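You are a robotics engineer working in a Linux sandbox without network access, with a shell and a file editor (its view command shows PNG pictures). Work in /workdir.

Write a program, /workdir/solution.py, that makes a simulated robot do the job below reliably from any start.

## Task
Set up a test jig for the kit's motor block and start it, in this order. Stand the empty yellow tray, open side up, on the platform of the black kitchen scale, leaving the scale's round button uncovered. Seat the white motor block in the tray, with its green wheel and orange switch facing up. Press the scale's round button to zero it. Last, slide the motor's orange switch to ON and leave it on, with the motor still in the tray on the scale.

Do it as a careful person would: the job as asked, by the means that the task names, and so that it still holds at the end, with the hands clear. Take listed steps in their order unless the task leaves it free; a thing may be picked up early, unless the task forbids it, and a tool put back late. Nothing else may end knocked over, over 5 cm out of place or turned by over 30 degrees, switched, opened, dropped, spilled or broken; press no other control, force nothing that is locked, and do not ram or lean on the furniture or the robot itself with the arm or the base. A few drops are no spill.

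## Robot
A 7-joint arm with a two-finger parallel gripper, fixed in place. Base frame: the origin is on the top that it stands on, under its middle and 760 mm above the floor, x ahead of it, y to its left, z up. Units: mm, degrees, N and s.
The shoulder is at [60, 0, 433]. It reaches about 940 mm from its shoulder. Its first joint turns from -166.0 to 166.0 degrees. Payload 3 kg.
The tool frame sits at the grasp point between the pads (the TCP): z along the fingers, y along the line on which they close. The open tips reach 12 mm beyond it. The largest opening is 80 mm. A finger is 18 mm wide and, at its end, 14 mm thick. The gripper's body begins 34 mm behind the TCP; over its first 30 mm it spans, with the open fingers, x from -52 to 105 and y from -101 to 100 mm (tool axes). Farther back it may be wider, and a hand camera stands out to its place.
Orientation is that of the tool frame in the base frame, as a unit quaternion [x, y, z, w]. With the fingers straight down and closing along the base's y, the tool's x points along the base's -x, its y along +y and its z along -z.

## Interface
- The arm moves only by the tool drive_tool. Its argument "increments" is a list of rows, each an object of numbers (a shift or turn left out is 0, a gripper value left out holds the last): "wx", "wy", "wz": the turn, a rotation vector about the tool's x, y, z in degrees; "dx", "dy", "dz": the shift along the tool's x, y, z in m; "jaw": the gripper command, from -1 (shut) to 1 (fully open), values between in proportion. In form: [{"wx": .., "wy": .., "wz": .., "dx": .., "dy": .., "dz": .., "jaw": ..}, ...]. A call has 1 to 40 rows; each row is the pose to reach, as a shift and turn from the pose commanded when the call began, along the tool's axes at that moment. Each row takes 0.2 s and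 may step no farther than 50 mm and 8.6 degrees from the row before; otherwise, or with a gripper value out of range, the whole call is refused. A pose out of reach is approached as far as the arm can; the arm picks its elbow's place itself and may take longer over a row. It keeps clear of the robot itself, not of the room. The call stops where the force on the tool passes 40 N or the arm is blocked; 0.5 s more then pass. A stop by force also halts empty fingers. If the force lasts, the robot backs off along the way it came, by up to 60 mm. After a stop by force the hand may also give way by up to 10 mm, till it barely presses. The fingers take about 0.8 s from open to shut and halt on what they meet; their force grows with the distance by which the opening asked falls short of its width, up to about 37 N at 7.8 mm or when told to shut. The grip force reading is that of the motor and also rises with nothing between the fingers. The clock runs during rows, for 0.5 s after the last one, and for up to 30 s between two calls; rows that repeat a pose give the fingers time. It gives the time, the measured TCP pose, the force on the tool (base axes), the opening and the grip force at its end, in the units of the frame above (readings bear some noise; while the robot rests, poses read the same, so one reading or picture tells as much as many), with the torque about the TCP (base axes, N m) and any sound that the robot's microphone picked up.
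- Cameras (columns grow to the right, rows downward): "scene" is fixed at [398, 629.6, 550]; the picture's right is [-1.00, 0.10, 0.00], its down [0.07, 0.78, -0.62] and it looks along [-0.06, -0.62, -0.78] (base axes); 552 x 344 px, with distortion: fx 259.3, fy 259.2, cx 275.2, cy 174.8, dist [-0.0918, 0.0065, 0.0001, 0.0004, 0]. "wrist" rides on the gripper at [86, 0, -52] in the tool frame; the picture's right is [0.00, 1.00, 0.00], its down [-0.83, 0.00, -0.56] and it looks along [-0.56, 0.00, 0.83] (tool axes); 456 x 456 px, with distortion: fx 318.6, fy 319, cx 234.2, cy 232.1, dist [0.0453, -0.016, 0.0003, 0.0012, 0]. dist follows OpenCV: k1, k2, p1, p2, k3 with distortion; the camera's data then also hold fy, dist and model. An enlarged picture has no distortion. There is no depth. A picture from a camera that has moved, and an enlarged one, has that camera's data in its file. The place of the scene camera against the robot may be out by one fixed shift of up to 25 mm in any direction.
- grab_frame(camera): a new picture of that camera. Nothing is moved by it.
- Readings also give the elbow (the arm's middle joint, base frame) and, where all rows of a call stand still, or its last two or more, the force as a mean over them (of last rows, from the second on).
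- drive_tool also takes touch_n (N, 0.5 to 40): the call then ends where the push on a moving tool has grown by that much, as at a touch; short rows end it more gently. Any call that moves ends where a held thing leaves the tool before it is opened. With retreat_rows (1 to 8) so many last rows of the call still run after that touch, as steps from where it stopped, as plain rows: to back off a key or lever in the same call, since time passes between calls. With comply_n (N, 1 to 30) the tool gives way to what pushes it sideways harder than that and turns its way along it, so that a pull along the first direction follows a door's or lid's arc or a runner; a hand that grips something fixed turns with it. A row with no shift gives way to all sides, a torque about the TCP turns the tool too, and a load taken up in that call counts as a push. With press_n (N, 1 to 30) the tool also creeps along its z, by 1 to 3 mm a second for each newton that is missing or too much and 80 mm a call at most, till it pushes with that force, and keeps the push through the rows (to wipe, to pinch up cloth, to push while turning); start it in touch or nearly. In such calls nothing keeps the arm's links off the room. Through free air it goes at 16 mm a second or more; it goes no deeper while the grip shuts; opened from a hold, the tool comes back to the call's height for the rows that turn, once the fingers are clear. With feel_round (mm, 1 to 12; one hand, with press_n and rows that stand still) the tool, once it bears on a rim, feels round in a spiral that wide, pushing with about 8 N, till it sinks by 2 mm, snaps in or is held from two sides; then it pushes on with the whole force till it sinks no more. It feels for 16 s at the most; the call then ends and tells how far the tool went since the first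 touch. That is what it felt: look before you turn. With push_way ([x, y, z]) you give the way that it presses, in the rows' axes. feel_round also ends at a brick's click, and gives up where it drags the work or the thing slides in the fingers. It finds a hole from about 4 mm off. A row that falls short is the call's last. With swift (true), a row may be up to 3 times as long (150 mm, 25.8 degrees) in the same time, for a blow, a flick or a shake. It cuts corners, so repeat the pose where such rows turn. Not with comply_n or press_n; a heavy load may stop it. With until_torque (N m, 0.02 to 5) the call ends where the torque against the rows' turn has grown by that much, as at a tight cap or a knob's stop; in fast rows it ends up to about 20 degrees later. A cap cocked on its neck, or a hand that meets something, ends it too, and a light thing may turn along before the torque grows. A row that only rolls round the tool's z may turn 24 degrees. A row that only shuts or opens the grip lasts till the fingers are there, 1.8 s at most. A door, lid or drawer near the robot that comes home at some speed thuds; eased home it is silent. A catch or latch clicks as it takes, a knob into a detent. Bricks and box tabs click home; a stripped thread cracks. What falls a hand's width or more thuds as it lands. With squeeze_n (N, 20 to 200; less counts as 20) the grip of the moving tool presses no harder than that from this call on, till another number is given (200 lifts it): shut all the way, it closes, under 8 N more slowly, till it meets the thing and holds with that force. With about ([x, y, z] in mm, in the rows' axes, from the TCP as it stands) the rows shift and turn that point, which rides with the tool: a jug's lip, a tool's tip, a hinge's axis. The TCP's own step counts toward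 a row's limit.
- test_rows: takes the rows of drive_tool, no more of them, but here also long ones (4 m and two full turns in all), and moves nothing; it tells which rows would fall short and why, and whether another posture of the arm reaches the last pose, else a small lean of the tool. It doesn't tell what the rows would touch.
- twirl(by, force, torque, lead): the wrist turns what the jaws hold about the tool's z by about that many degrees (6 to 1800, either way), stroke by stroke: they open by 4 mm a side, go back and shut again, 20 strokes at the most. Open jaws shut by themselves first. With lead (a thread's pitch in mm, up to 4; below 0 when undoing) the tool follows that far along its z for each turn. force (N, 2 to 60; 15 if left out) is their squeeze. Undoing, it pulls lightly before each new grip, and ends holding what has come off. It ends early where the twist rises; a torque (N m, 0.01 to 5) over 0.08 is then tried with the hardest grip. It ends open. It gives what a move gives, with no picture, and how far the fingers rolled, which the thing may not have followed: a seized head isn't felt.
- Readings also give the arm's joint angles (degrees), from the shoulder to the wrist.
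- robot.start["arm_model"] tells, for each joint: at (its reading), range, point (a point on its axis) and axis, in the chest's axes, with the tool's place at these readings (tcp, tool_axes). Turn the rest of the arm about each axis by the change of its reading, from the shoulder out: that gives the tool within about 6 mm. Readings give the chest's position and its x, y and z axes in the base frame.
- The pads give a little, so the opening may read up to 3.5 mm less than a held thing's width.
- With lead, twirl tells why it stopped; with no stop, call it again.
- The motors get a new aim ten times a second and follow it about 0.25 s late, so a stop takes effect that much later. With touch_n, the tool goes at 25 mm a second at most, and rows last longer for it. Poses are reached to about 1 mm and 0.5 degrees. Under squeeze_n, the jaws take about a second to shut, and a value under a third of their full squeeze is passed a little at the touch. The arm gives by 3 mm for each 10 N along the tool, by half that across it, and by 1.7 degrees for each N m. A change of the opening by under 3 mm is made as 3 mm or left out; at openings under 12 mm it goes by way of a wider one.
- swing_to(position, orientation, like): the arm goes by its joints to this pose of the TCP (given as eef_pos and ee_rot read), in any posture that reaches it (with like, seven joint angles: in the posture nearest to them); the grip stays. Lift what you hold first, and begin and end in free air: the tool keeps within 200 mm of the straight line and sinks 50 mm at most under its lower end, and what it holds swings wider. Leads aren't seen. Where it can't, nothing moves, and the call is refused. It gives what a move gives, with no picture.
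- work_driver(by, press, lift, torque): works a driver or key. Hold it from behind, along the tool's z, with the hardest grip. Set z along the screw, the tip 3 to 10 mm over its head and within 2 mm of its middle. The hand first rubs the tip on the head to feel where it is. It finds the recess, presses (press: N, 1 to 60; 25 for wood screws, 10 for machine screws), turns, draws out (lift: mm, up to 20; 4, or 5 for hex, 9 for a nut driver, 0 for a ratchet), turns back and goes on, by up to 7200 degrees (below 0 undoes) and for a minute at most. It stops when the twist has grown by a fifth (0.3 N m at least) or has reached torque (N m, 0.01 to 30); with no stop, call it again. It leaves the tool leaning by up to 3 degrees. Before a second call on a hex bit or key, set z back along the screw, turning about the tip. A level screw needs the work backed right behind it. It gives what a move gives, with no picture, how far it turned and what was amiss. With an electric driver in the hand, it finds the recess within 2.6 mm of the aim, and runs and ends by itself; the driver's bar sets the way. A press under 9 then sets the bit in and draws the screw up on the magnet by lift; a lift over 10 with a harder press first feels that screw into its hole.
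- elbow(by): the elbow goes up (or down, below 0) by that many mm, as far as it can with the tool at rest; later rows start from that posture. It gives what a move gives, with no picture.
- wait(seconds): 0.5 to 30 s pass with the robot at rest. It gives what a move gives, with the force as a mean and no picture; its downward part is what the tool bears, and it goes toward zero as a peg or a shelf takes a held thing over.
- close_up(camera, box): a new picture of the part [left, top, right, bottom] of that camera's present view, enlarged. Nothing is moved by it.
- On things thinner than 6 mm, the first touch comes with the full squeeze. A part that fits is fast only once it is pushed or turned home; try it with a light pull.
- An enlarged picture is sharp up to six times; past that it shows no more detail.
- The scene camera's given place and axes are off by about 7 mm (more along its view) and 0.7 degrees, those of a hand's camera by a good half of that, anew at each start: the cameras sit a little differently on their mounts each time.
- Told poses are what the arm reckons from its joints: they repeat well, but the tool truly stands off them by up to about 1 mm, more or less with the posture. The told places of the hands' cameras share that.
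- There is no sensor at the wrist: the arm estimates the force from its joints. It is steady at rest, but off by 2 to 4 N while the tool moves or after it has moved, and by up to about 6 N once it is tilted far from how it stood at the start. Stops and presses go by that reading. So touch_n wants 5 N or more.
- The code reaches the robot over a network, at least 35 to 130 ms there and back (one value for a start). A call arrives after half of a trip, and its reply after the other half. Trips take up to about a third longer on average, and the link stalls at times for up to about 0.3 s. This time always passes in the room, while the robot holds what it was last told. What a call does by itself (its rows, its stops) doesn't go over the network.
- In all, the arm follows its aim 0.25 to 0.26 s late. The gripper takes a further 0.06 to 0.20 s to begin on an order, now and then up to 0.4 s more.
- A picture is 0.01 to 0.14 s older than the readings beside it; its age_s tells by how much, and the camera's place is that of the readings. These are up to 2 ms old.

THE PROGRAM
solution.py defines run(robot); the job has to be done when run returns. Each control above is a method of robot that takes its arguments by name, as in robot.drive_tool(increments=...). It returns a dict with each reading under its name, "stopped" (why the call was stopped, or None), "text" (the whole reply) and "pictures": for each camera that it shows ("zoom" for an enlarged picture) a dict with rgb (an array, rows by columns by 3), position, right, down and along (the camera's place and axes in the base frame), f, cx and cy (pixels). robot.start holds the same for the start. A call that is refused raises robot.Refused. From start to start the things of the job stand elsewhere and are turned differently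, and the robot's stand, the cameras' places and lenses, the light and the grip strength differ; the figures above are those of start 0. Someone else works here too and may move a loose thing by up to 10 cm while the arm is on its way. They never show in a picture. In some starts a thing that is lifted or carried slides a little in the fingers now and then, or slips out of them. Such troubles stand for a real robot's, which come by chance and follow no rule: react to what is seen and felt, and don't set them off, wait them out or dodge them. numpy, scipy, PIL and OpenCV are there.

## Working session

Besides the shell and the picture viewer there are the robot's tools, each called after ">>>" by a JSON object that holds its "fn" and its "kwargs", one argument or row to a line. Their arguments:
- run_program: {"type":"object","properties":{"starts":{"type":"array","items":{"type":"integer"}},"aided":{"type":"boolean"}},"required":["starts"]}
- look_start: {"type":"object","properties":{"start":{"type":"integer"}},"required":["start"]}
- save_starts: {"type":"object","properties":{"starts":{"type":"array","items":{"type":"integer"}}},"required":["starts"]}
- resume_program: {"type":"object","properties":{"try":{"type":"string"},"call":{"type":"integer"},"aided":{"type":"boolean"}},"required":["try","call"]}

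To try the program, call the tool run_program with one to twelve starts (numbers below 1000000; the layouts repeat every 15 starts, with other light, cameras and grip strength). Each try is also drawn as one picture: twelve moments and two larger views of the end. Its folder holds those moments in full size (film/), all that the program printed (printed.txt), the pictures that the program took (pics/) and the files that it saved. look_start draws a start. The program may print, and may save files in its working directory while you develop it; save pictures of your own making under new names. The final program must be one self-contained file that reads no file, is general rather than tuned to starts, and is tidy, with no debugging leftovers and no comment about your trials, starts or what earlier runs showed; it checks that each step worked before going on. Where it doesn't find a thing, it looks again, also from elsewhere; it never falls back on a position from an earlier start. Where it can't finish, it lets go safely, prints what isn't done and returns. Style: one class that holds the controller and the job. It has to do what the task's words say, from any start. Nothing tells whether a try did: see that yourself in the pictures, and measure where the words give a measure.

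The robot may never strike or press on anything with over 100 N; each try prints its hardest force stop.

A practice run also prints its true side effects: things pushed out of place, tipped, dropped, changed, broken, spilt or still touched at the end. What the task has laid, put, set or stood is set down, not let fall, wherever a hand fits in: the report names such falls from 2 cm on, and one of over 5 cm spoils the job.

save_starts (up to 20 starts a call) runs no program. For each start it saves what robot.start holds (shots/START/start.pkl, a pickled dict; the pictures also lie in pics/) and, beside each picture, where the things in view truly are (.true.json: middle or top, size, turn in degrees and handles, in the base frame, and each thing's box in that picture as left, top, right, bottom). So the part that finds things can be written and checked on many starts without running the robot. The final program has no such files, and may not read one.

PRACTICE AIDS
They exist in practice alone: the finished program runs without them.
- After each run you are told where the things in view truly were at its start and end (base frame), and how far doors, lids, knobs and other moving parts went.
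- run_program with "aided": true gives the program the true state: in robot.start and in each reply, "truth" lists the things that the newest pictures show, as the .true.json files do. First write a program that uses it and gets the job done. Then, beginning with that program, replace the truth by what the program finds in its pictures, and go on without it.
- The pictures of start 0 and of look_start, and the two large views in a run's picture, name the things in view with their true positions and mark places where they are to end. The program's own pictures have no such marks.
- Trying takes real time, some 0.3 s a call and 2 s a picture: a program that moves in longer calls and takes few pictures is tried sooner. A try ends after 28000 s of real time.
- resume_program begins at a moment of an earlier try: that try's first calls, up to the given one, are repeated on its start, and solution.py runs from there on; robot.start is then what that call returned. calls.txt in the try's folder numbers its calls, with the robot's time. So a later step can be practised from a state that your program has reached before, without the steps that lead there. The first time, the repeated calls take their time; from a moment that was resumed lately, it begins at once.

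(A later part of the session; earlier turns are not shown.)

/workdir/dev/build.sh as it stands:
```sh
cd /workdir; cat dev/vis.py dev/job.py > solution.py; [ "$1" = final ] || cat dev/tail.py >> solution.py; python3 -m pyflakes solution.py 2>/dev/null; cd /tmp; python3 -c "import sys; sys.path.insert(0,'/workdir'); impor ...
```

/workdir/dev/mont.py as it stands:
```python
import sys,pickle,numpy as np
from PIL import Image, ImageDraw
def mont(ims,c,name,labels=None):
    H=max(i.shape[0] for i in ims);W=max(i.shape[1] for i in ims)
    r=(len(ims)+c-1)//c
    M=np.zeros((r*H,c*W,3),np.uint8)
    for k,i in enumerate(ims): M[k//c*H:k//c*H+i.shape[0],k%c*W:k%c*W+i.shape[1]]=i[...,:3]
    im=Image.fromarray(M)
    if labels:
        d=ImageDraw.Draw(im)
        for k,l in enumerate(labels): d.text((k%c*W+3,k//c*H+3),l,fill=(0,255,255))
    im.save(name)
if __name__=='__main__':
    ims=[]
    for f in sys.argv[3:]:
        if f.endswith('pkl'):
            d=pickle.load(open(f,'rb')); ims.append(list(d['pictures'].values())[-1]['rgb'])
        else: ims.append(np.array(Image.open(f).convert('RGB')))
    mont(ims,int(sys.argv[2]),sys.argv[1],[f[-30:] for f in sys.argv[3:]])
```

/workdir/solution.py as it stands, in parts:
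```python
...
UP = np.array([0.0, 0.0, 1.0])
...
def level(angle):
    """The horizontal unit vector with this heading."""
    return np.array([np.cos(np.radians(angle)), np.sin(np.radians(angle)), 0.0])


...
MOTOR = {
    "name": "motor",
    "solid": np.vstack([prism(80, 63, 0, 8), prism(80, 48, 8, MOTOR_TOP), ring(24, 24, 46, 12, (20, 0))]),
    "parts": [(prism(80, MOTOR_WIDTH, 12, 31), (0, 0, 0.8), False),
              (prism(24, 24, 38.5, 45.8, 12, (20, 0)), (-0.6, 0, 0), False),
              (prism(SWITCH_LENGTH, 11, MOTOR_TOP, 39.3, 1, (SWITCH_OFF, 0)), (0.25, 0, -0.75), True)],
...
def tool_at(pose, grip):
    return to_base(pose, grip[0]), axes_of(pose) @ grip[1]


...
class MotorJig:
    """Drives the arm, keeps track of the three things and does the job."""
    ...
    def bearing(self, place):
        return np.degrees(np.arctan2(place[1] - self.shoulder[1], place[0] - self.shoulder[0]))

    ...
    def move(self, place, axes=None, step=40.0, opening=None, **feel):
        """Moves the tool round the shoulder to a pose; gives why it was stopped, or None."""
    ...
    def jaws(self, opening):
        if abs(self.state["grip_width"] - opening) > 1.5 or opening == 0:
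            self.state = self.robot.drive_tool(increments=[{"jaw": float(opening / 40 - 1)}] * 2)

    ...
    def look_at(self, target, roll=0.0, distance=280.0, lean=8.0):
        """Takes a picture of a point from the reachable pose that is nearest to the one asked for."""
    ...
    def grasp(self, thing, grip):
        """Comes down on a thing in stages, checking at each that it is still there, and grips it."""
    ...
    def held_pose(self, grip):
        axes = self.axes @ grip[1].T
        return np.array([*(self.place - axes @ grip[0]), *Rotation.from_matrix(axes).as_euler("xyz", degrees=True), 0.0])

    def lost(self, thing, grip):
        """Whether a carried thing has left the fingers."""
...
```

>>> {"fn": "run_program", "kwargs": {
  "starts": [41,44,30]
}}

```text
start 41: the program ran to its end; ended at 180 s after 107 calls; force stops 0; side effects: none; picture: runs/011_start41/film.png
truly, at the start (base frame, mm): spares tray middle [485.0, 409.0, 14.0], turned -30.0 degrees; kitchen scale pan top [310.0, 256.0, 18.0], turned -135.0 degrees; kit motor middle [568.0, 633.0, 16.0], turned -115.0 degrees; spares tray top [485.0, 409.0, 4.0], turned -30.0 degrees; kitchen scale middle [297.0, 269.0, 9.0], turned -135.0 degrees; wing section front left panel middle [383.0, 90.0, 4.0], turned -160.0 degrees; wing section middle panel middle [392.0, 68.0, 4.0], turned -160.0 degrees; wing section front right panel middle [301.0, 60.0, 4.0], turned -160.0 degrees; fifteen-hole beam middle [627.0, 228.0, 4.0], turned -175.0 degrees; wide panel middle [639.0, 289.0, 4.0], turned -90.0 degrees; fifteen-hole beam middle [629.0, 219.0, 4.0], turned -175.0 degrees; wing section back left panel middle [403.0, 38.0, 4.0], turned -160.0 degrees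; wing section slot beam middle [306.0, 45.0, 4.0], turned -160.0 degrees; short pin middle [639.0, 182.0, 2.0], turned 164.0 degrees; short pin middle [635.0, 160.0, 2.0], turned 99.0 degrees; short pin middle [641.0, 160.0, 2.0], turned 98.0 degrees
truly, at the end (base frame, mm): spares tray middle [311.0, 257.0, 32.0], turned -135.0 degrees; kitchen scale pan top [310.0, 256.0, 18.0], turned -135.0 degrees; kit motor middle [309.0, 256.0, 38.0], turned -134.0 degrees; spares tray top [311.0, 257.0, 22.0], turned -135.0 degrees; kitchen scale tare button middle [197.0, 291.0, 19.0], slid to -0.0 (shut 0.0, open 2.0); motor switch middle [320.0, 267.0, 58.0], slid to 12.0 (shut 0.0, open 12.0); motor rotor middle [295.0, 241.0, 64.0], turned to 1507.0 degrees (shut 0.0, open 360.0); kitchen scale middle [297.0, 269.0, 9.0], turned -135.0 degrees; wing section front left panel middle [383.0, 90.0, 4.0], turned -160.0 degrees; wing section front right panel middle [301.0, 60.0, 4.0], turned -160.0 degrees; wing section middle panel middle [392.0, 68.0, 4.0], turned -160.0 degrees; wing section slot beam middle [306.0, 45.0, 4.0], turned -160.0 degrees; wing section back left panel middle [403.0, 38.0, 4.0], turned -160.0 degrees; wing section back right panel middle [320.0, 8.0, 4.0], turned -160.0 degrees; wing section end beam middle [266.0, 14.0, 4.0], turned -70.0 degrees; fifteen-hole beam middle [627.0, 228.0, 4.0], turned -175.0 degrees
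truly, parts that move: kitchen scale tare button slides from 0 (shut) to 2 (open) mm: -0 at the start, -0 to 1.6 on the way, -0 at the end; motor switch slides from 0 (shut) to 12 (open) mm: 0 at the start, 0 to 12 on the way, 12 at the end; motor rotor turns from 0 (shut) to 360 (open) degrees: -0 at the start, -0.3 to 1507 on the way, 1507 at the end
The tray slipped out of the fingers.
Done: tray on the scale
The motor slipped out of the fingers.
Done: motor in the tray
Done: scale zeroed
Done: motor switched on

start 44: the program ran to its end; ended at 144 s after 81 calls; force stops 0; side effects: none; picture: runs/011_start44/film.png
truly, at the start (base frame, mm): spares tray middle [505.0, 396.0, 14.0], turned 159.0 degrees; kitchen scale pan top [345.0, 291.0, 18.0], turned -135.0 degrees; kit motor middle [641.0, 610.0, 16.0], turned -121.0 degrees; spares tray top [505.0, 396.0, 4.0], turned 159.0 degrees; kitchen scale tare button middle [233.0, 326.0, 19.0], slid to -0.0 (shut 0.0, open 2.0); motor switch middle [655.0, 634.0, 36.0], slid to 0.0 (shut 0.0, open 12.0)
truly, at the end (base frame, mm): spares tray middle [344.0, 292.0, 32.0], turned 45.0 degrees; kitchen scale pan top [345.0, 291.0, 18.0], turned -135.0 degrees; kit motor middle [344.0, 292.0, 38.0], turned -134.0 degrees; spares tray top [344.0, 292.0, 22.0], turned 45.0 degrees; kitchen scale tare button middle [233.0, 326.0, 19.0], slid to -0.0 (shut 0.0, open 2.0); motor switch middle [355.0, 304.0, 58.0], slid to 12.0 (shut 0.0, open 12.0); motor rotor middle [330.0, 278.0, 64.0], turned to 1443.7 degrees (shut 0.0, open 360.0); kitchen scale middle [332.0, 304.0, 9.0], turned -135.0 degrees; wing section front left panel middle [419.0, 126.0, 4.0], turned -160.0 degrees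; wing section front right panel middle [336.0, 95.0, 4.0], turned -160.0 degrees; wing section middle panel middle [427.0, 103.0, 4.0], turned -160.0 degrees; wing section slot beam middle [341.0, 80.0, 4.0], turned -160.0 degrees; wing section back left panel middle [438.0, 73.0, 4.0], turned -160.0 degrees; wing section back right panel middle [355.0, 43.0, 4.0], turned -160.0 degrees; wing section end beam middle [302.0, 49.0, 4.0], turned -70.0 degrees; fifteen-hole beam middle [662.0, 263.0, 4.0], turned -175.0 degrees
truly, parts that move: kitchen scale tare button slides from 0 (shut) to 2 (open) mm: -0 at the start, -0 to 1.6 on the way, -0 at the end; motor switch slides from 0 (shut) to 12 (open) mm: 0 at the start, 0 to 12 on the way, 12 at the end; motor rotor turns from 0 (shut) to 360 (open) degrees: -0 at the start, -0.2 to 1443.7 on the way, 1443.7 at the end
Done: tray on the scale
Done: motor in the tray
Done: scale zeroed
Done: motor switched on

start 30: the program ran to its end; ended at 188 s after 119 calls; force stops 0; side effects: none; picture: runs/011_start30/film.png
truly, at the start (base frame, mm): spares tray middle [463.0, 410.0, 14.0], turned 56.0 degrees; kitchen scale pan top [310.0, 256.0, 18.0], turned -135.0 degrees; kit motor middle [638.0, 587.0, 16.0], turned -58.0 degrees; spares tray top [463.0, 410.0, 4.0], turned 56.0 degrees; kitchen scale tare button middle [197.0, 291.0, 19.0], slid to -0.0 (shut 0.0, open 2.0); motor switch middle [623.0, 611.0, 36.0], slid to 0.0 (shut 0.0, open 12.0)
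truly, at the end (base frame, mm): spares tray middle [311.0, 259.0, 32.0], turned 46.0 degrees; kitchen scale pan top [310.0, 256.0, 18.0], turned -135.0 degrees; kit motor middle [308.0, 257.0, 38.0], turned -134.0 degrees; spares tray top [311.0, 259.0, 22.0], turned 46.0 degrees; kitchen scale tare button middle [197.0, 291.0, 19.0], slid to -0.0 (shut 0.0, open 2.0); motor switch middle [319.0, 269.0, 58.0], slid to 12.0 (shut 0.0, open 12.0); motor rotor middle [295.0, 243.0, 64.0], turned to 1494.3 degrees (shut 0.0, open 360.0); kitchen scale middle [297.0, 269.0, 9.0], turned -135.0 degrees; wing section front left panel middle [383.0, 90.0, 4.0], turned -160.0 degrees; wing section front right panel middle [301.0, 60.0, 4.0], turned -160.0 degrees; wing section middle panel middle [392.0, 68.0, 4.0], turned -160.0 degrees; wing section slot beam middle [306.0, 45.0, 4.0], turned -160.0 degrees; wing section back left panel middle [403.0, 38.0, 4.0], turned -160.0 degrees; wing section back right panel middle [320.0, 8.0, 4.0], turned -160.0 degrees; wing section end beam middle [266.0, 14.0, 4.0], turned -70.0 degrees; fifteen-hole beam middle [627.0, 228.0, 4.0], turned -175.0 degrees
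truly, parts that move: kitchen scale tare button slides from 0 (shut) to 2 (open) mm: -0 at the start, -0 to 1.5 on the way, -0 at the end; motor switch slides from 0 (shut) to 12 (open) mm: 0 at the start, 0 to 12 on the way, 12 at the end; motor rotor turns from 0 (shut) to 360 (open) degrees: 0 at the start, 0 to 1494.3 on the way, 1494.3 at the end
The tray slipped out of the fingers.
Done: tray on the scale
The motor slipped out of the fingers.
The motor slipped out of the fingers.
Done: motor in the tray
Done: scale zeroed
Done: motor switched on
```

```bash
cd /workdir; for s in 41 44 30; do echo == $s; grep -A200 '^choose motor' runs/011_start$s/log.txt | grep 'locate motor\|press_n\|draw\|^transfer\|w[0-9]\.\|left' | sed -E 's/ +/ /g' | cut -c1-230 | head -22; done; echo; grep -B3 -A3 'w0.0\|left' runs/011_start30/log.txt | grep 'step=10\|step=25' | sed -E 's/ +/ /g' | cut -c1-200
```

```text
== 41
 move [310. 256.8 92.3] R step=25 -> stopped in row 3: the ng left the tool | t125 p[480.2 509.5 92.7] w19.5 F[ 0.4 0.8 -1.3] q[ 42 50 8 97 -12 33 -4] 
transfer motor ([ 0. 0. 25.],R,76,0.00) [310. 256.8 22.3 0. 0. 225.5 0. ] support=tray -> False 
locate motor -> [501.6 547.9 0.1 0. 0. 245.5 0. ] 
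transfer motor ([ 0. 0. 25.],R,76,0.00) [310. 256.8 22.3 0. 0. 225.5 0. ] support=tray -> True 
locate motor -> [311.2 257.6 22.6 -0. 0. 225.5 0. ] 
move [196.3 289.2 115. ] R opening=0 -> None | t156 p[196.8 288.1 115.2] w0.0 F[0.8 0.4 0. ] q[ 50 19 1 161 -59 0 -80] 
move [196.3 289.2 46.7] R step=20 -> None | t157 p[196.1 290. 46.6] w0.0 F[ 0. -0.8 0.6] q[ 78 39 -24 153 -60 -17 -72] 
move [196.3 289.2 26.7] R step=1.50 touch_n=8 -> stopped in row 14: then the tool chang | t161 p[195.7 288.9 31.4] w0.0 F[0.1 1.5 3. ] q[ 82 43 -25 152 -56 -20 -73] click
move [196.3 289.2 52.7] R step=10 -> None | t162 p[196.8 289.1 52.2] w0.0 F[1.1 0.4 0.3] q[ 78 37 -24 154 -60 -16 -72] 
 move [196.8 289.1 115. ] step=20 -> None | t163 p[196.8 288.2 114.9] w0.0 F[0.2 1.5 0.3] q[ 50 19 2 161 -58 1 -81] 
move [344.2 291.5 115. ] R opening=0 -> None | t171 p[343.6 291.9 115.5] w0.0 F[-1.7 0.8 0.4] q[ 37 22 5 151 -18 7 14] 
move [344.2 291.5 83. ] R step=15 -> None | t172 p[344.7 290.9 83.1] w0.0 F[ 0.9 -0.7 -0.1] q[ 39 29 2 149 -19 3 15] 
move [344.2 291.5 69. ] R step=3 touch_n=6 -> None | t174 p[344.6 291.9 69.3] w0.0 F[ 0. -0.3 2.2] q[ 40 32 1 148 -19 1 15] 
move [329.9 276.9 69. ] R step=2 touch_n=15 -> None | t177 p[329.6 276.8 68.9] w0.0 F[0.1 1.4 0. ] q[ 44 31 -2 151 -20 -2 16] 
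move [331.7 278.9 71.9] step=3 -> None | t178 p[331.7 279.3 72.1] w0.0 F[1. 1.7 0. ] q[ 43 30 -1 151 -20 -1 16] 
 move [331.7 279.3 115. ] step=20 -> None | t179 p[331.1 279.1 114.3] w0.0 F[ 0.7 -0.5 -0.5] q[ 38 21 3 154 -19 5 14] 
== 44
transfer motor ([ 0. 0. 25.],R,76,0.00) [343.3 292.2 22.2 0. 0. 225.8 0. ] support=tray -> True 
locate motor -> [344.6 293.9 22.4 -0. -0. 226. 0. ] 
move [232.9 326.3 115. ] R opening=0 -> None | t122 p[232.3 326.3 115.2] w0.0 F[-0.2 1. 0. ] q[ 46 20 8 156 -34 5 -23] 
move [232.9 326.3 46.8] R step=20 -> None | t123 p[233. 326.9 46.9] w0.0 F[ 0.1 -0.5 1. ] q[ 62 36 -7 150 -38 -7 -17] 
move [232.9 326.3 26.8] R step=1.50 touch_n=8 -> stopped in row 14: then the tool chang | t127 p[233.2 326.4 30.9] w0.0 F[-1.5 0.3 3.6] q[ 64 39 -9 148 -37 -9 -16] click
move [232.9 326.3 52.8] R step=10 -> None | t128 p[232.6 325.3 52.5] w0.0 F[ 1. -0.1 -1.5] q[ 61 34 -6 150 -38 -6 -17] 
 move [232.6 325.3 115. ] step=20 -> None | t129 p[232.3 325.3 115.2] w0.0 F[-0.1 1.9 -1. ] q[ 47 20 7 156 -35 4 -21] 
move [377.4 328. 115. ] R opening=0 -> None | t135 p[377.4 328.8 115.5] w0.0 F[-0.4 -1.1 0.6] q[ 36 26 7 142 -14 12 10] 
move [377.4 328. 82.8] R step=15 -> None | t136 p[377.6 327.2 81.8] w0.0 F[-0.5 -1.3 0.6] q[ 38 32 4 140 -16 8 12] 
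move [377.4 328. 68.8] R step=3 touch_n=6 -> None | t138 p[376.9 328.5 69.1] w0.0 F[ 0.2 1. -1.2] q[ 39 34 4 140 -16 7 12] 
move [363.3 313.4 68.8] R step=2 touch_n=15 -> None | t140 p[364. 313.6 68.5] w0.0 F[-0.2 3.5 -0.3] q[ 40 33 2 143 -16 4 12] 
move [366.1 315.8 71.5] step=3 -> None | t142 p[365.3 315.9 72.1] w0.0 F[-0.4 0. -0.2] q[ 40 33 3 143 -16 5 12] 
 move [365.3 315.9 115. ] step=20 -> None | t143 p[365.5 315.9 115.1] w0.0 F[-0.3 -0.7 -3.3] q[ 36 25 6 146 -15 10 11] 
== 30
 move [310. 259.5 92.2] R step=25 -> stopped in row 11: theing left the too | t120 p[401. 350.4 91.9] w16.8 F[ 2.2 0.1 -0.2] q[ 38 32 5 135 -13 12 -10] 
transfer motor ([ 0. 0. 25.],R,76,0.00) [310. 259.5 22.2 0. 0. 226.9 0. ] support=tray -> False 
locate motor -> [438. 365.7 -0. -0. 0. 264.4 -0. ] 
 move [438.5 365.7 92.2] step=10 -> stopped in row 5: the ng left the tool | t133 p[438.5 365.3 70. ] w9.3 F[ 0.6 -1.7 -0.8] q[ 34 39 7 126 -18 15 -27] 
transfer motor ([ 0. 0. 25.],R,76,0.00) [310. 259.5 22.2 0. 0. 226.9 0. ] support=tray -> False 
locate motor -> [437.9 365.3 -0.1 -0. 0. 265.8 0. ] 
transfer motor ([ 0. 0. 25.],R,76,0.00) [310. 259.5 22.2 0. 0. 226.9 0. ] support=tray -> True 
locate motor -> [308.5 258.7 22.2 -0. -0. 227.2 0. ] 
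move [196.8 289.8 115. ] R opening=0 -> None | t164 p[196.8 290.4 115.6] w0.0 F[-0.2 0. 2.3] q[ 56 18 -2 163 -47 -1 -90] 
move [196.8 289.8 46.5] R step=20 -> None | t165 p[197.1 289.6 46. ] w0.0 F[-0.7 -0.8 -0.3] q[ 75 37 -19 156 -46 -16 -85] 
move [196.8 289.8 26.5] R step=1.50 touch_n=8 -> stopped in row 14: then the tool chang | t169 p[196.5 289.7 31.3] w0.0 F[ 0.5 -1.1 2.7] q[ 77 41 -20 154 -44 -18 -85] click
move [196.8 289.8 52.5] R step=10 -> None | t170 p[197.3 290. 52.4] w0.0 F[ 0.8 0.2 -1. ] q[ 75 36 -19 156 -46 -15 -85] 
 move [197.3 290. 115. ] step=20 -> None | t171 p[197.4 290.2 115.1] w0.0 F[ 0.6 1.1 -1. ] q[ 56 18 -3 162 -49 -1 -88] 
move [341.6 293.7 115. ] R opening=0 -> None | t178 p[341.6 293.9 115.8] w0.0 F[ 0. -1.2 -0.5] q[ 42 22 2 152 -8 6 5] 
move [341.6 293.7 82.5] R step=15 -> None | t180 p[341.7 293.2 81.6] w0.0 F[-0.2 -0.6 -0.1] q[ 44 29 0 149 -9 2 6] 
move [341.6 293.7 68.5] R step=3 touch_n=6 -> None | t181 p[341.4 294. 68.7] w0.0 F[ 0.5 -0.1 3.9] q[ 45 32 0 148 -9 0 6] 
move [327.8 278.7 68.5] R step=2 touch_n=15 -> None | t184 p[328.2 278.8 68.9] w0.0 F[1. 0. 0.7] q[ 44 31 0 152 -9 -2 6] 
move [330.2 281. 71.9] step=3 -> None | t185 p[330.4 281.1 72. ] w0.0 F[-1.6 -2.5 0.1] q[ 44 30 0 151 -9 -1 6] 
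 move [330.4 281.1 115. ] step=20 -> None | t186 p[329.8 280.8 114.5] w0.0 F[ 0. -0.9 -0.6] q[ 42 21 2 154 -8 5 5] 

 move [510.5 376.3 61.8] step=10 -> None | t36 p[510. 376.2 61.3] w2.6 F[ 0.8 -0.1 -0.7] q[ 32 46 7 113 -13 22 -8] 
 move [351.1 216.6 61.8] R step=25 -> stopped in row 3: the ng left the tool | t37 p[470.8 333.4 61.2] w0.0 F[0.1 2.3 1.3] q[ 32 41 5 125 -13 14 -5] 
 move [650.7 573.7 100.4] R step=25 -> None | t69 p[649.9 574.4 101.4] w0.0 F[0.8 0.1 2. ] q[ 25 77 32 57 -47 36 -160] 
 move [622.3 541.5 100.3] R step=25 -> None | t92 p[622.1 542.1 100.7] w0.0 F[ 1.8 0.4 -0.7] q[ 21 68 29 74 -50 28 -153] 
 move [582.3 528.1 92.2] step=10 -> None | t117 p[582.4 527.8 92.4] w47.8 F[-0.4 -0.2 -1. ] q[ 36 64 14 70 -17 48 -47] 
 move [310. 259.5 92.2] R step=25 -> stopped in row 11: theing left the too | t120 p[401. 350.4 91.9] w16.8 F[ 2.2 0.1 -0.2] q[ 38 32 5 135 -13 12 -10] 
 move [438.5 365.7 92.2] step=10 -> stopped in row 5: the ng left the tool | t133 p[438.5 365.3 70. ] w9.3 F[ 0.6 -1.7 -0.8] q[ 34 39 7 126 -18 15 -27] 
move [196.8 289.8 52.5] R step=10 -> None | t170 p[197.3 290. 52.4] w0.0 F[ 0.8 0.2 -1. ] q[ 75 36 -19 156 -46 -15 -85] 
```

```bash
cd /workdir; for s in 41 44 30; do echo == $s; grep -B2 'press_n' runs/011_start$s/log.txt | sed -E 's/ +/ /g' | cut -c1-200 ; grep '^locate motor' runs/011_start$s/log.txt | head -4| sed -E 's/ +/ /g'; done
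```

```text
== 41
 follow motor view -> True [568.6 632.1 0.3 0. 0. 245.2 -0. ]
 move [561.5 618.2 56.3] R step=3 touch_n=6 -> stopped in row 15: then the tool chang | t82 p[561.8 618. 61.4] w0.0 F[-0.4 0.7 0.8] q[ 30 77 31 64 -52 30 -155] 
 move [530.3 579.2 61.4] step=4 press_n=6 push_way=(-0.34,0.00,0.94) -> None | t85 p[529.6 579.6 61.5] w0.0 F[2.6 3.4 5.5] q[ 27 68 27 81 -57 22 -146] 
--
 follow motor view -> True [541.3 603.3 0.5 -0. 0. 247. -0. ]
 move [535.5 588.5 56.5] R step=3 touch_n=6 -> stopped in row 15: then the tool chang | t104 p[535.1 589. 61.5] w0.0 F[-0.1 -0.1 0.3] q[ 28 70 27 78 -56 24 -148] 
 move [503.7 550.1 61.5] step=4 press_n=6 push_way=(-0.34,0.00,0.94) -> None | t107 p[504.2 550.8 61.3] w0.0 F[0.6 2.5 6.5] q[ 27 62 23 91 -61 16 -139] 
locate motor -> [567.2 632.9 -0. 0. 0. 245.2 0. ] 
locate motor -> [540.5 603.5 0.2 0. 0. 247. -0. ] 
locate motor -> [513.5 570.5 0.1 -0. 0. 246.2 0. ] 
locate motor -> [501.6 547.9 0.1 0. 0. 245.5 0. ] 
== 44
 follow motor view -> True [639.5 610. -0. 0. -0. 239.2 -0. ]
 move [632.7 596. 56.3] R step=3 touch_n=6 -> stopped in row 16: then the tool chang | t65 p[633. 596.1 60.7] w0.0 F[-0.3 -0.9 -0.2] q[ 29 86 34 47 -49 37 -163] 
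 move [598.4 560. 60.7] step=4 press_n=6 push_way=(-0.34,0.00,0.94) -> None | t68 p[598.8 560.9 60.9] w0.0 F[-0.2 2.8 6.5] q[ 23 74 30 71 -55 27 -151] 
--
 follow motor view -> True [610.9 579.6 -0. -0. -0. 237.8 -0. ]
 move [603.8 564.5 56.3] R step=3 touch_n=6 -> stopped in row 15: then the tool chang | t88 p[604.2 564.9 60.9] w0.0 F[ 0.8 1.7 -0.3] q[ 24 75 29 68 -53 28 -153] 
 move [569.5 528.9 60.9] step=4 press_n=6 push_way=(-0.34,-0.00,0.94) -> None | t91 p[570.4 530.3 60.9] w0.0 F[3.1 3. 8.6] q[ 22 66 25 84 -58 20 -144] 
locate motor -> [639.9 610.1 -0.1 0. -0. 239.2 0. ] 
locate motor -> [611.4 578.3 -0. -0. -0. 237.9 0. ] 
locate motor -> [579.1 546.8 0.1 -0. -0. 234.8 -0. ] 
locate motor -> [344.6 293.9 22.4 -0. -0. 226. 0. ] 
== 30
 follow motor view -> True [637.2 587.4 0.1 0. -0. 302.5 -0.1]
 move [650.7 573.7 56.4] R step=3 touch_n=6 -> stopped in row 15: then the tool chang | t73 p[651.3 574. 61.2] w0.0 F[0.7 0.6 2.7] q[ 28 84 31 49 -46 36 -162] 
 move [615.4 539.2 61.2] step=4 press_n=6 push_way=(-0.34,-0.00,0.94) -> None | t76 p[616.4 539.4 61.2] w0.0 F[3.8 2.3 3.3] q[ 23 72 27 72 -52 26 -152] 
--
 follow motor view -> True [612. 558.5 -0.1 0. -0. 288.2 -0. ]
 move [622.3 541.5 56.3] R step=3 touch_n=6 -> stopped in row 15: then the tool chang | t96 p[622.4 540.6 61.1] w0.0 F[1.4 0.8 2. ] q[ 23 73 27 70 -50 26 -154] 
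 move [586.4 505.9 61.1] step=4 press_n=6 push_way=(-0.34,0.00,0.94) -> None | t99 p[586.8 507.5 61.2] w0.0 F[4.8 2.4 6.6] q[ 22 65 23 85 -55 18 -145] 
locate motor -> [636.8 587.5 0.1 0. 0. 302.7 -0. ] 
locate motor -> [612.9 557.4 -0.1 -0. -0. 288.3 -0. ] 
locate motor -> [582.6 528.6 0. -0. 0. 280. -0. ] 
locate motor -> [438. 365.7 -0. -0. 0. 264.4 -0. ] 
```

```bash
cd /workdir; for f in runs/0*/log.txt; do grep -H -B2 'left the\|ng left' $f | grep ' move\|jaws' | sed -E 's/ +/ /g; s/F\[.*//; s/runs.//; s/.log.txt//' | cut -c1-170; done; grep -l slipped runs/*/printed.txt
```

```text
007_start31: move [576.9 389.9 82.1] step=10 -> stopped in row 6: the held thing left the tool; the commanded pose is now the measured one | t26 p[576.8 390.2 75.4] w0.0 
008_start32- move [585.8 490.5 84.3] step=10 -> None | t73 p[585.6 490.4 83.8] w47.9 
008_start32: move [344.2 291.7 84.3] R step=25 -> stopped in row 9: the ng left the tool | t75 p[484.9 410.5 83.9] w0.0 
008_start32: move [479.7 447. 84.3] step=10 -> stopped in row 6: the ng left the tool | t91 p[479.4 446.7 76.1] w0.0 
008_start32: move [481.8 454.2 84.3] step=10 -> stopped in row 6: the ng left the tool | t106 p[481.3 454. 84.4] w13.7 
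011_start30- move [510.5 376.3 61.8] step=10 -> None | t36 p[510. 376.2 61.3] w2.6 
011_start30: move [351.1 216.6 61.8] R step=25 -> stopped in row 3: the ng left the tool | t37 p[470.8 333.4 61.2] w0.0 
011_start30- move [582.3 528.1 92.2] step=10 -> None | t117 p[582.4 527.8 92.4] w47.8 
011_start30: move [310. 259.5 92.2] R step=25 -> stopped in row 11: theing left the too | t120 p[401. 350.4 91.9] w16.8 
011_start30: move [438.5 365.7 92.2] step=10 -> stopped in row 5: the ng left the tool | t133 p[438.5 365.3 70. ] w9.3 
011_start41- move [516. 458. 61.8] step=10 -> None | t38 p[516. 457.8 61.8] w8.2 
011_start41: move [351.5 214.7 62. ] R step=25 -> stopped in row 1: the ng left the tool | t39 p[513.5 453.7 61.6] w0.0 
011_start41- move [512.9 569.7 92.3] step=10 -> None | t124 p[512.7 570.1 92.1] w48.0 
011_start41: move [310. 256.8 92.3] R step=25 -> stopped in row 3: the ng left the tool | t125 p[480.2 509.5 92.7] w19.5 
runs/007_start31/printed.txt
runs/008_start32/printed.txt
runs/011_start30/printed.txt
runs/011_start41/printed.txt
```

```bash
cd /workdir; cp dev/tail0.py dev/tail.py; cat > dev/drop.py <<'E'

_ot=MotorJig.transfer; _k=[0]; NDROP=5
def _tr(self,thing,grip,goal,support=None):
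    if thing is not MOTOR or support is None or _k[0]>=NDROP: return _ot(self,thing,grip,goal,support)
    if not self.grasp(thing,grip): return False
    _k[0]+=1
    rng=np.random.default_rng(int(abs(self.robot.start['pictures']['wrist']['f'])*1000)+_k[0]+SEED)
    d=rng.uniform(-30,45); a=rng.uniform(-25,25); yaw=rng.uniform(-30,30)
    u=level(self.bearing(goal[:3])+a)
    def at(s):
        p=goal.copy(); p[:3]=goal[:3]+u*s; p[2]=67; p[5]+=yaw; return tool_at(p,grip)
    self.move(self.place+(67-self.held_pose(grip)[2])*UP,step=10)
    s0=83/np.cos(np.radians(a))+d
    self.move(*at(s0+100),step=25)
    if self.lost(thing,grip): return False
    rows=[]
    for k in range(1,8):
        there,_=at(s0+100-25*k); sh=(there-self.place)@self.axes/1000
        rows.append(dict(dx=sh[0],dy=sh[1],dz=sh[2],jaw=-1.0 if k<5 else 1.0))
    self.state=self.robot.drive_tool(increments=rows)
    self.state['grip_width']=0; self.lost(thing,grip); self.jaws(80)
    v=self.look_at(goal[:3]+u*90,0,330)
    cv2.imwrite('drop%d.png'%_k[0],v['rgb'][...,::-1])
    print('drop',_k[0],round(d),round(a),round(yaw))
    return False
MotorJig.transfer=_tr
SEED=0
E
bash dev/build.sh; cat dev/drop.py >> solution.py
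```

```text
(no output)
```

>>> {"fn": "run_program", "kwargs": {
  "starts": [42,46,37,47]
}}

```text
start 42: the program ran to its end; ended at 181 s after 96 calls; force stops 0; side effects: none; picture: runs/012_start42/film.png
truly, at the start (base frame, mm): spares tray middle [495.0, 424.0, 14.0], turned -45.0 degrees; kitchen scale pan top [345.0, 291.0, 18.0], turned -135.0 degrees; kit motor middle [521.0, 613.0, 16.0], turned 17.0 degrees; spares tray top [495.0, 424.0, 4.0], turned -45.0 degrees; kitchen scale tare button middle [233.0, 326.0, 19.0], slid to -0.0 (shut 0.0, open 2.0); motor switch middle [494.0, 605.0, 36.0], slid to 0.0 (shut 0.0, open 12.0); kitchen scale middle [332.0, 304.0, 9.0], turned -135.0 degrees; wing section front left panel middle [419.0, 126.0, 4.0], turned -160.0 degrees; wing section front right panel middle [336.0, 95.0, 4.0], turned -160.0 degrees; wing section middle panel middle [427.0, 103.0, 4.0], turned -160.0 degrees; wing section slot beam middle [341.0, 80.0, 4.0], turned -160.0 degrees; wing section long pin middle [341.0, 80.0, 4.0], turned -70.0 degrees; wing section long pin middle [326.0, 75.0, 4.0], turned -70.0 degrees; wing section back left panel middle [438.0, 73.0, 4.0], turned -160.0 degrees; wing section back right panel middle [355.0, 43.0, 4.0], turned -160.0 degrees; wing section end beam middle [302.0, 49.0, 4.0], turned -70.0 degrees
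truly, at the end (base frame, mm): spares tray middle [338.0, 282.0, 32.0], turned -135.0 degrees; kitchen scale pan top [345.0, 291.0, 18.0], turned -135.0 degrees; kit motor middle [431.0, 377.0, 26.0], turned 28.0 degrees; spares tray top [338.0, 282.0, 22.0], turned -135.0 degrees; kitchen scale tare button middle [233.0, 326.0, 19.0], slid to -0.0 (shut 0.0, open 2.0); motor switch middle [417.0, 372.0, 50.0], slid to 8.6 (shut 0.0, open 12.0)
truly, parts that move: kitchen scale tare button slides from 0 (shut) to 2 (open) mm: -0 at the start, -0 to -0 on the way, -0 at the end; motor switch slides from 0 (shut) to 12 (open) mm: 0 at the start, 0 to 8.6 on the way, 8.6 at the end; motor rotor turns from 0 (shut) to 360 (open) degrees: -0 at the start, -0 to 33867.8 on the way, 33867.8 at the end
Done: tray on the scale
The motor has moved.
The motor slipped out of the fingers.
[ WARN:0@138.957] global loadsave.cpp:1063 imwrite_ Unsupported depth image for selected encoder is fallbacked to CV_8U.
drop 1 35 9 -24
Stopped: the motor is not to be found. Not done: motor in the tray, scale zeroed, motor switched on.

start 46: the program ran to its end; ended at 181 s after 94 calls; force stops 0; side effects: motor tipped; picture: runs/012_start46/film.png
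truly, at the start (base frame, mm): spares tray middle [560.0, 445.0, 14.0], turned -163.0 degrees; kitchen scale pan top [380.0, 327.0, 18.0], turned -135.0 degrees; kit motor middle [447.0, 544.0, 16.0], turned -116.0 degrees; spares tray top [560.0, 445.0, 4.0], turned -163.0 degrees; kitchen scale tare button middle [268.0, 361.0, 19.0], slid to -0.0 (shut 0.0, open 2.0); motor switch middle [459.0, 570.0, 36.0], slid to 0.0 (shut 0.0, open 12.0); kitchen scale middle [368.0, 339.0, 9.0], turned -135.0 degrees; wing section front left panel middle [454.0, 161.0, 4.0], turned -160.0 degrees; wing section middle panel middle [462.0, 138.0, 4.0], turned -160.0 degrees; motor rotor middle [438.0, 526.0, 42.0], turned to -0.0 degrees (shut 0.0, open 360.0); wing section back left panel middle [473.0, 108.0, 4.0], turned -160.0 degrees; wing section front right panel middle [371.0, 131.0, 4.0], turned -160.0 degrees; wing section left edge pin middle [503.0, 98.0, 4.0], turned -70.0 degrees; wing section slot beam middle [377.0, 116.0, 4.0], turned -160.0 degrees; wing section long pin middle [377.0, 116.0, 4.0], turned -70.0 degrees; wing section right edge pin middle [458.0, 81.0, 4.0], turned -70.0 degrees
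truly, at the end (base frame, mm): spares tray middle [375.0, 318.0, 32.0], turned -136.0 degrees; kitchen scale pan top [380.0, 327.0, 18.0], turned -135.0 degrees; kit motor middle [461.0, 408.0, 37.0], turned -136.0 degrees; spares tray top [375.0, 318.0, 22.0], turned -136.0 degrees; kitchen scale tare button middle [268.0, 361.0, 19.0], slid to -0.0 (shut 0.0, open 2.0); motor switch middle [485.0, 432.0, 36.0], slid to -0.0 (shut 0.0, open 12.0)
truly, parts that move: kitchen scale tare button slides from 0 (shut) to 2 (open) mm: -0 at the start, -0 to -0 on the way, -0 at the end; motor switch slides from 0 (shut) to 12 (open) mm: 0 at the start, 0 to 0 on the way, -0 at the end; motor rotor turns from 0 (shut) to 360 (open) degrees: -0 at the start, -0 to -0 on the way, -0 at the end; dial turns from 0 (shut) to 355 (open) degrees: 0 at the start, 0 to 0 on the way, 0 at the end
Done: tray on the scale
The motor slipped out of the fingers.
[ WARN:0@122.445] global loadsave.cpp:1063 imwrite_ Unsupported depth image for selected encoder is fallbacked to CV_8U.
drop 1 35 9 -24
Stopped: the motor is not to be found. Not done: motor in the tray, scale zeroed, motor switched on.

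start 37: the program ran to its end; ended at 223 s after 167 calls; force stops 0; side effects: none; picture: runs/012_start37/film.png
truly, at the start (base frame, mm): spares tray middle [432.0, 443.0, 14.0], turned 142.0 degrees; kitchen scale pan top [345.0, 291.0, 18.0], turned -135.0 degrees; kit motor middle [519.0, 620.0, 16.0], turned -112.0 degrees; spares tray top [432.0, 443.0, 4.0], turned 142.0 degrees; kitchen scale tare button middle [233.0, 326.0, 19.0], slid to -0.0 (shut 0.0, open 2.0); motor switch middle [529.0, 645.0, 36.0], slid to 0.0 (shut 0.0, open 12.0); kitchen scale middle [332.0, 304.0, 9.0], turned -135.0 degrees; motor rotor middle [511.0, 601.0, 42.0], turned to 0.0 degrees (shut 0.0, open 360.0); wing section front right panel middle [336.0, 95.0, 4.0], turned -160.0 degrees; wing section front left panel middle [419.0, 126.0, 4.0], turned -160.0 degrees
truly, at the end (base frame, mm): spares tray middle [324.0, 264.0, 32.0], turned 44.0 degrees; kitchen scale pan top [345.0, 291.0, 18.0], turned -135.0 degrees; kit motor middle [342.0, 290.0, 38.0], turned -135.0 degrees; spares tray top [324.0, 264.0, 22.0], turned 44.0 degrees; kitchen scale tare button middle [233.0, 326.0, 19.0], slid to -0.0 (shut 0.0, open 2.0); motor switch middle [354.0, 301.0, 58.0], slid to 12.0 (shut 0.0, open 12.0); motor rotor middle [328.0, 276.0, 64.0], turned to 1475.0 degrees (shut 0.0, open 360.0); kitchen scale middle [332.0, 304.0, 9.0], turned -135.0 degrees; wing section front left panel middle [419.0, 126.0, 4.0], turned -160.0 degrees; wing section front right panel middle [336.0, 95.0, 4.0], turned -160.0 degrees; wing section middle panel middle [427.0, 103.0, 4.0], turned -160.0 degrees; wing section back left panel middle [438.0,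 73.0, 4.0], turned -160.0 degrees; fifteen-hole beam middle [662.0, 263.0, 4.0], turned -175.0 degrees; fifteen-hole beam middle [665.0, 255.0, 4.0], turned -175.0 degrees; wide panel middle [675.0, 324.0, 4.0], turned -90.0 degrees; eleven-hole beam middle [620.0, 93.0, 4.0], turned 161.0 degrees
truly, parts that move: kitchen scale tare button slides from 0 (shut) to 2 (open) mm: -0 at the start, -0 to 1.3 on the way, -0 at the end; motor switch slides from 0 (shut) to 12 (open) mm: 0 at the start, 0 to 12 on the way, 12 at the end; motor rotor turns from 0 (shut) to 360 (open) degrees: 0 at the start, 0 to 1475 on the way, 1475 at the end
The tray has moved.
Done: tray on the scale
The motor slipped out of the fingers.
[ WARN:0@123.154] global loadsave.cpp:1063 imwrite_ Unsupported depth image for selected encoder is fallbacked to CV_8U.
drop 1 35 9 -24
The motor slipped out of the fingers.
drop 2 -28 5 5
The motor slipped out of the fingers.
drop 3 25 13 -14
The motor slipped out of the fingers.
drop 4 1 -17 25
The motor slipped out of the fingers.
drop 5 34 15 -24
Done: motor in the tray
Done: scale zeroed
Done: motor switched on

start 47: the program ran to its end; ended at 226 s after 117 calls; force stops 0; side effects: motor tipped; picture: runs/012_start47/film.png
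truly, at the start (base frame, mm): spares tray middle [472.0, 464.0, 14.0], turned 133.0 degrees; kitchen scale pan top [345.0, 291.0, 18.0], turned -135.0 degrees; kit motor middle [654.0, 554.0, 16.0], turned 175.0 degrees; spares tray top [472.0, 464.0, 4.0], turned 133.0 degrees; kitchen scale tare button middle [233.0, 326.0, 19.0], slid to -0.0 (shut 0.0, open 2.0); motor switch middle [682.0, 551.0, 36.0], slid to 0.0 (shut 0.0, open 12.0); wing section front left panel middle [419.0, 126.0, 4.0], turned -160.0 degrees; wing section middle panel middle [427.0, 103.0, 4.0], turned -160.0 degrees; wing section back left panel middle [438.0, 73.0, 4.0], turned -160.0 degrees; wing section left edge pin middle [467.0, 62.0, 4.0], turned -70.0 degrees; wing section right edge pin middle [422.0, 46.0, 4.0], turned -70.0 degrees; short pin middle [433.0, 39.0, 2.0], turned -157.0 degrees; wing section front right panel middle [336.0, 95.0, 4.0], turned -160.0 degrees; eleven-hole beam middle [620.0, 93.0, 4.0], turned 161.0 degrees; wing section slot beam middle [341.0, 80.0, 4.0], turned -160.0 degrees; wing section back right panel middle [355.0, 43.0, 4.0], turned -160.0 degrees
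truly, at the end (base frame, mm): spares tray middle [337.0, 281.0, 32.0], turned 44.0 degrees; kitchen scale pan top [345.0, 291.0, 18.0], turned -135.0 degrees; kit motor middle [428.0, 363.0, 37.0], turned 44.0 degrees; spares tray top [337.0, 281.0, 22.0], turned 44.0 degrees; kitchen scale tare button middle [233.0, 326.0, 19.0], slid to -0.0 (shut 0.0, open 2.0); motor switch middle [427.0, 362.0, 63.0], slid to 11.2 (shut 0.0, open 12.0); thirteen-hole beam middle [815.0, -93.0, 8.0], turned -141.0 degrees; thirteen-hole beam middle [817.0, -109.0, 8.0], turned -138.0 degrees; seven-hole beam middle [852.0, -117.0, 8.0], turned -115.0 degrees; three-hole beam middle [808.0, -171.0, 8.0], turned -175.0 degrees; kit box middle [902.0, -109.0, 30.0], turned -133.0 degrees; five-hole beam middle [857.0, -164.0, 8.0], turned -127.0 degrees; five-hole beam middle [900.0, -83.0, 8.0], turned -73.0 degrees; small section back beam middle [758.0, 17.0, 4.0], turned -129.0 degrees; narrow panel middle [882.0, -196.0, 8.0], turned -117.0 degrees; nine-hole beam middle [938.0, -139.0, 8.0], turned -54.0 degrees
truly, parts that move: kitchen scale tare button slides from 0 (shut) to 2 (open) mm: -0 at the start, -0 to -0 on the way, -0 at the end; motor switch slides from 0 (shut) to 12 (open) mm: 0 at the start, 0 to 11.2 on the way, 11.2 at the end; motor rotor turns from 0 (shut) to 360 (open) degrees: 0 at the start, 0 to 33173 on the way, 33173 at the end; dial turns from 0 (shut) to 355 (open) degrees: 0 at the start, 0 to 0 on the way, 0 at the end
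The tray has moved.
Done: tray on the scale
The motor slipped out of the fingers.
[ WARN:0@202.806] global loadsave.cpp:1063 imwrite_ Unsupported depth image for selected encoder is fallbacked to CV_8U.
drop 1 35 9 -24
Stopped: the motor is not to be found. Not done: motor in the tray, scale zeroed, motor switched on.
```

```bash
cd /workdir; python3 dev/mont.py /tmp/m.png 4 runs/012_start{42,46,47}/drop1.png runs/012_start37/drop?.png
```

```text
(no output)
```

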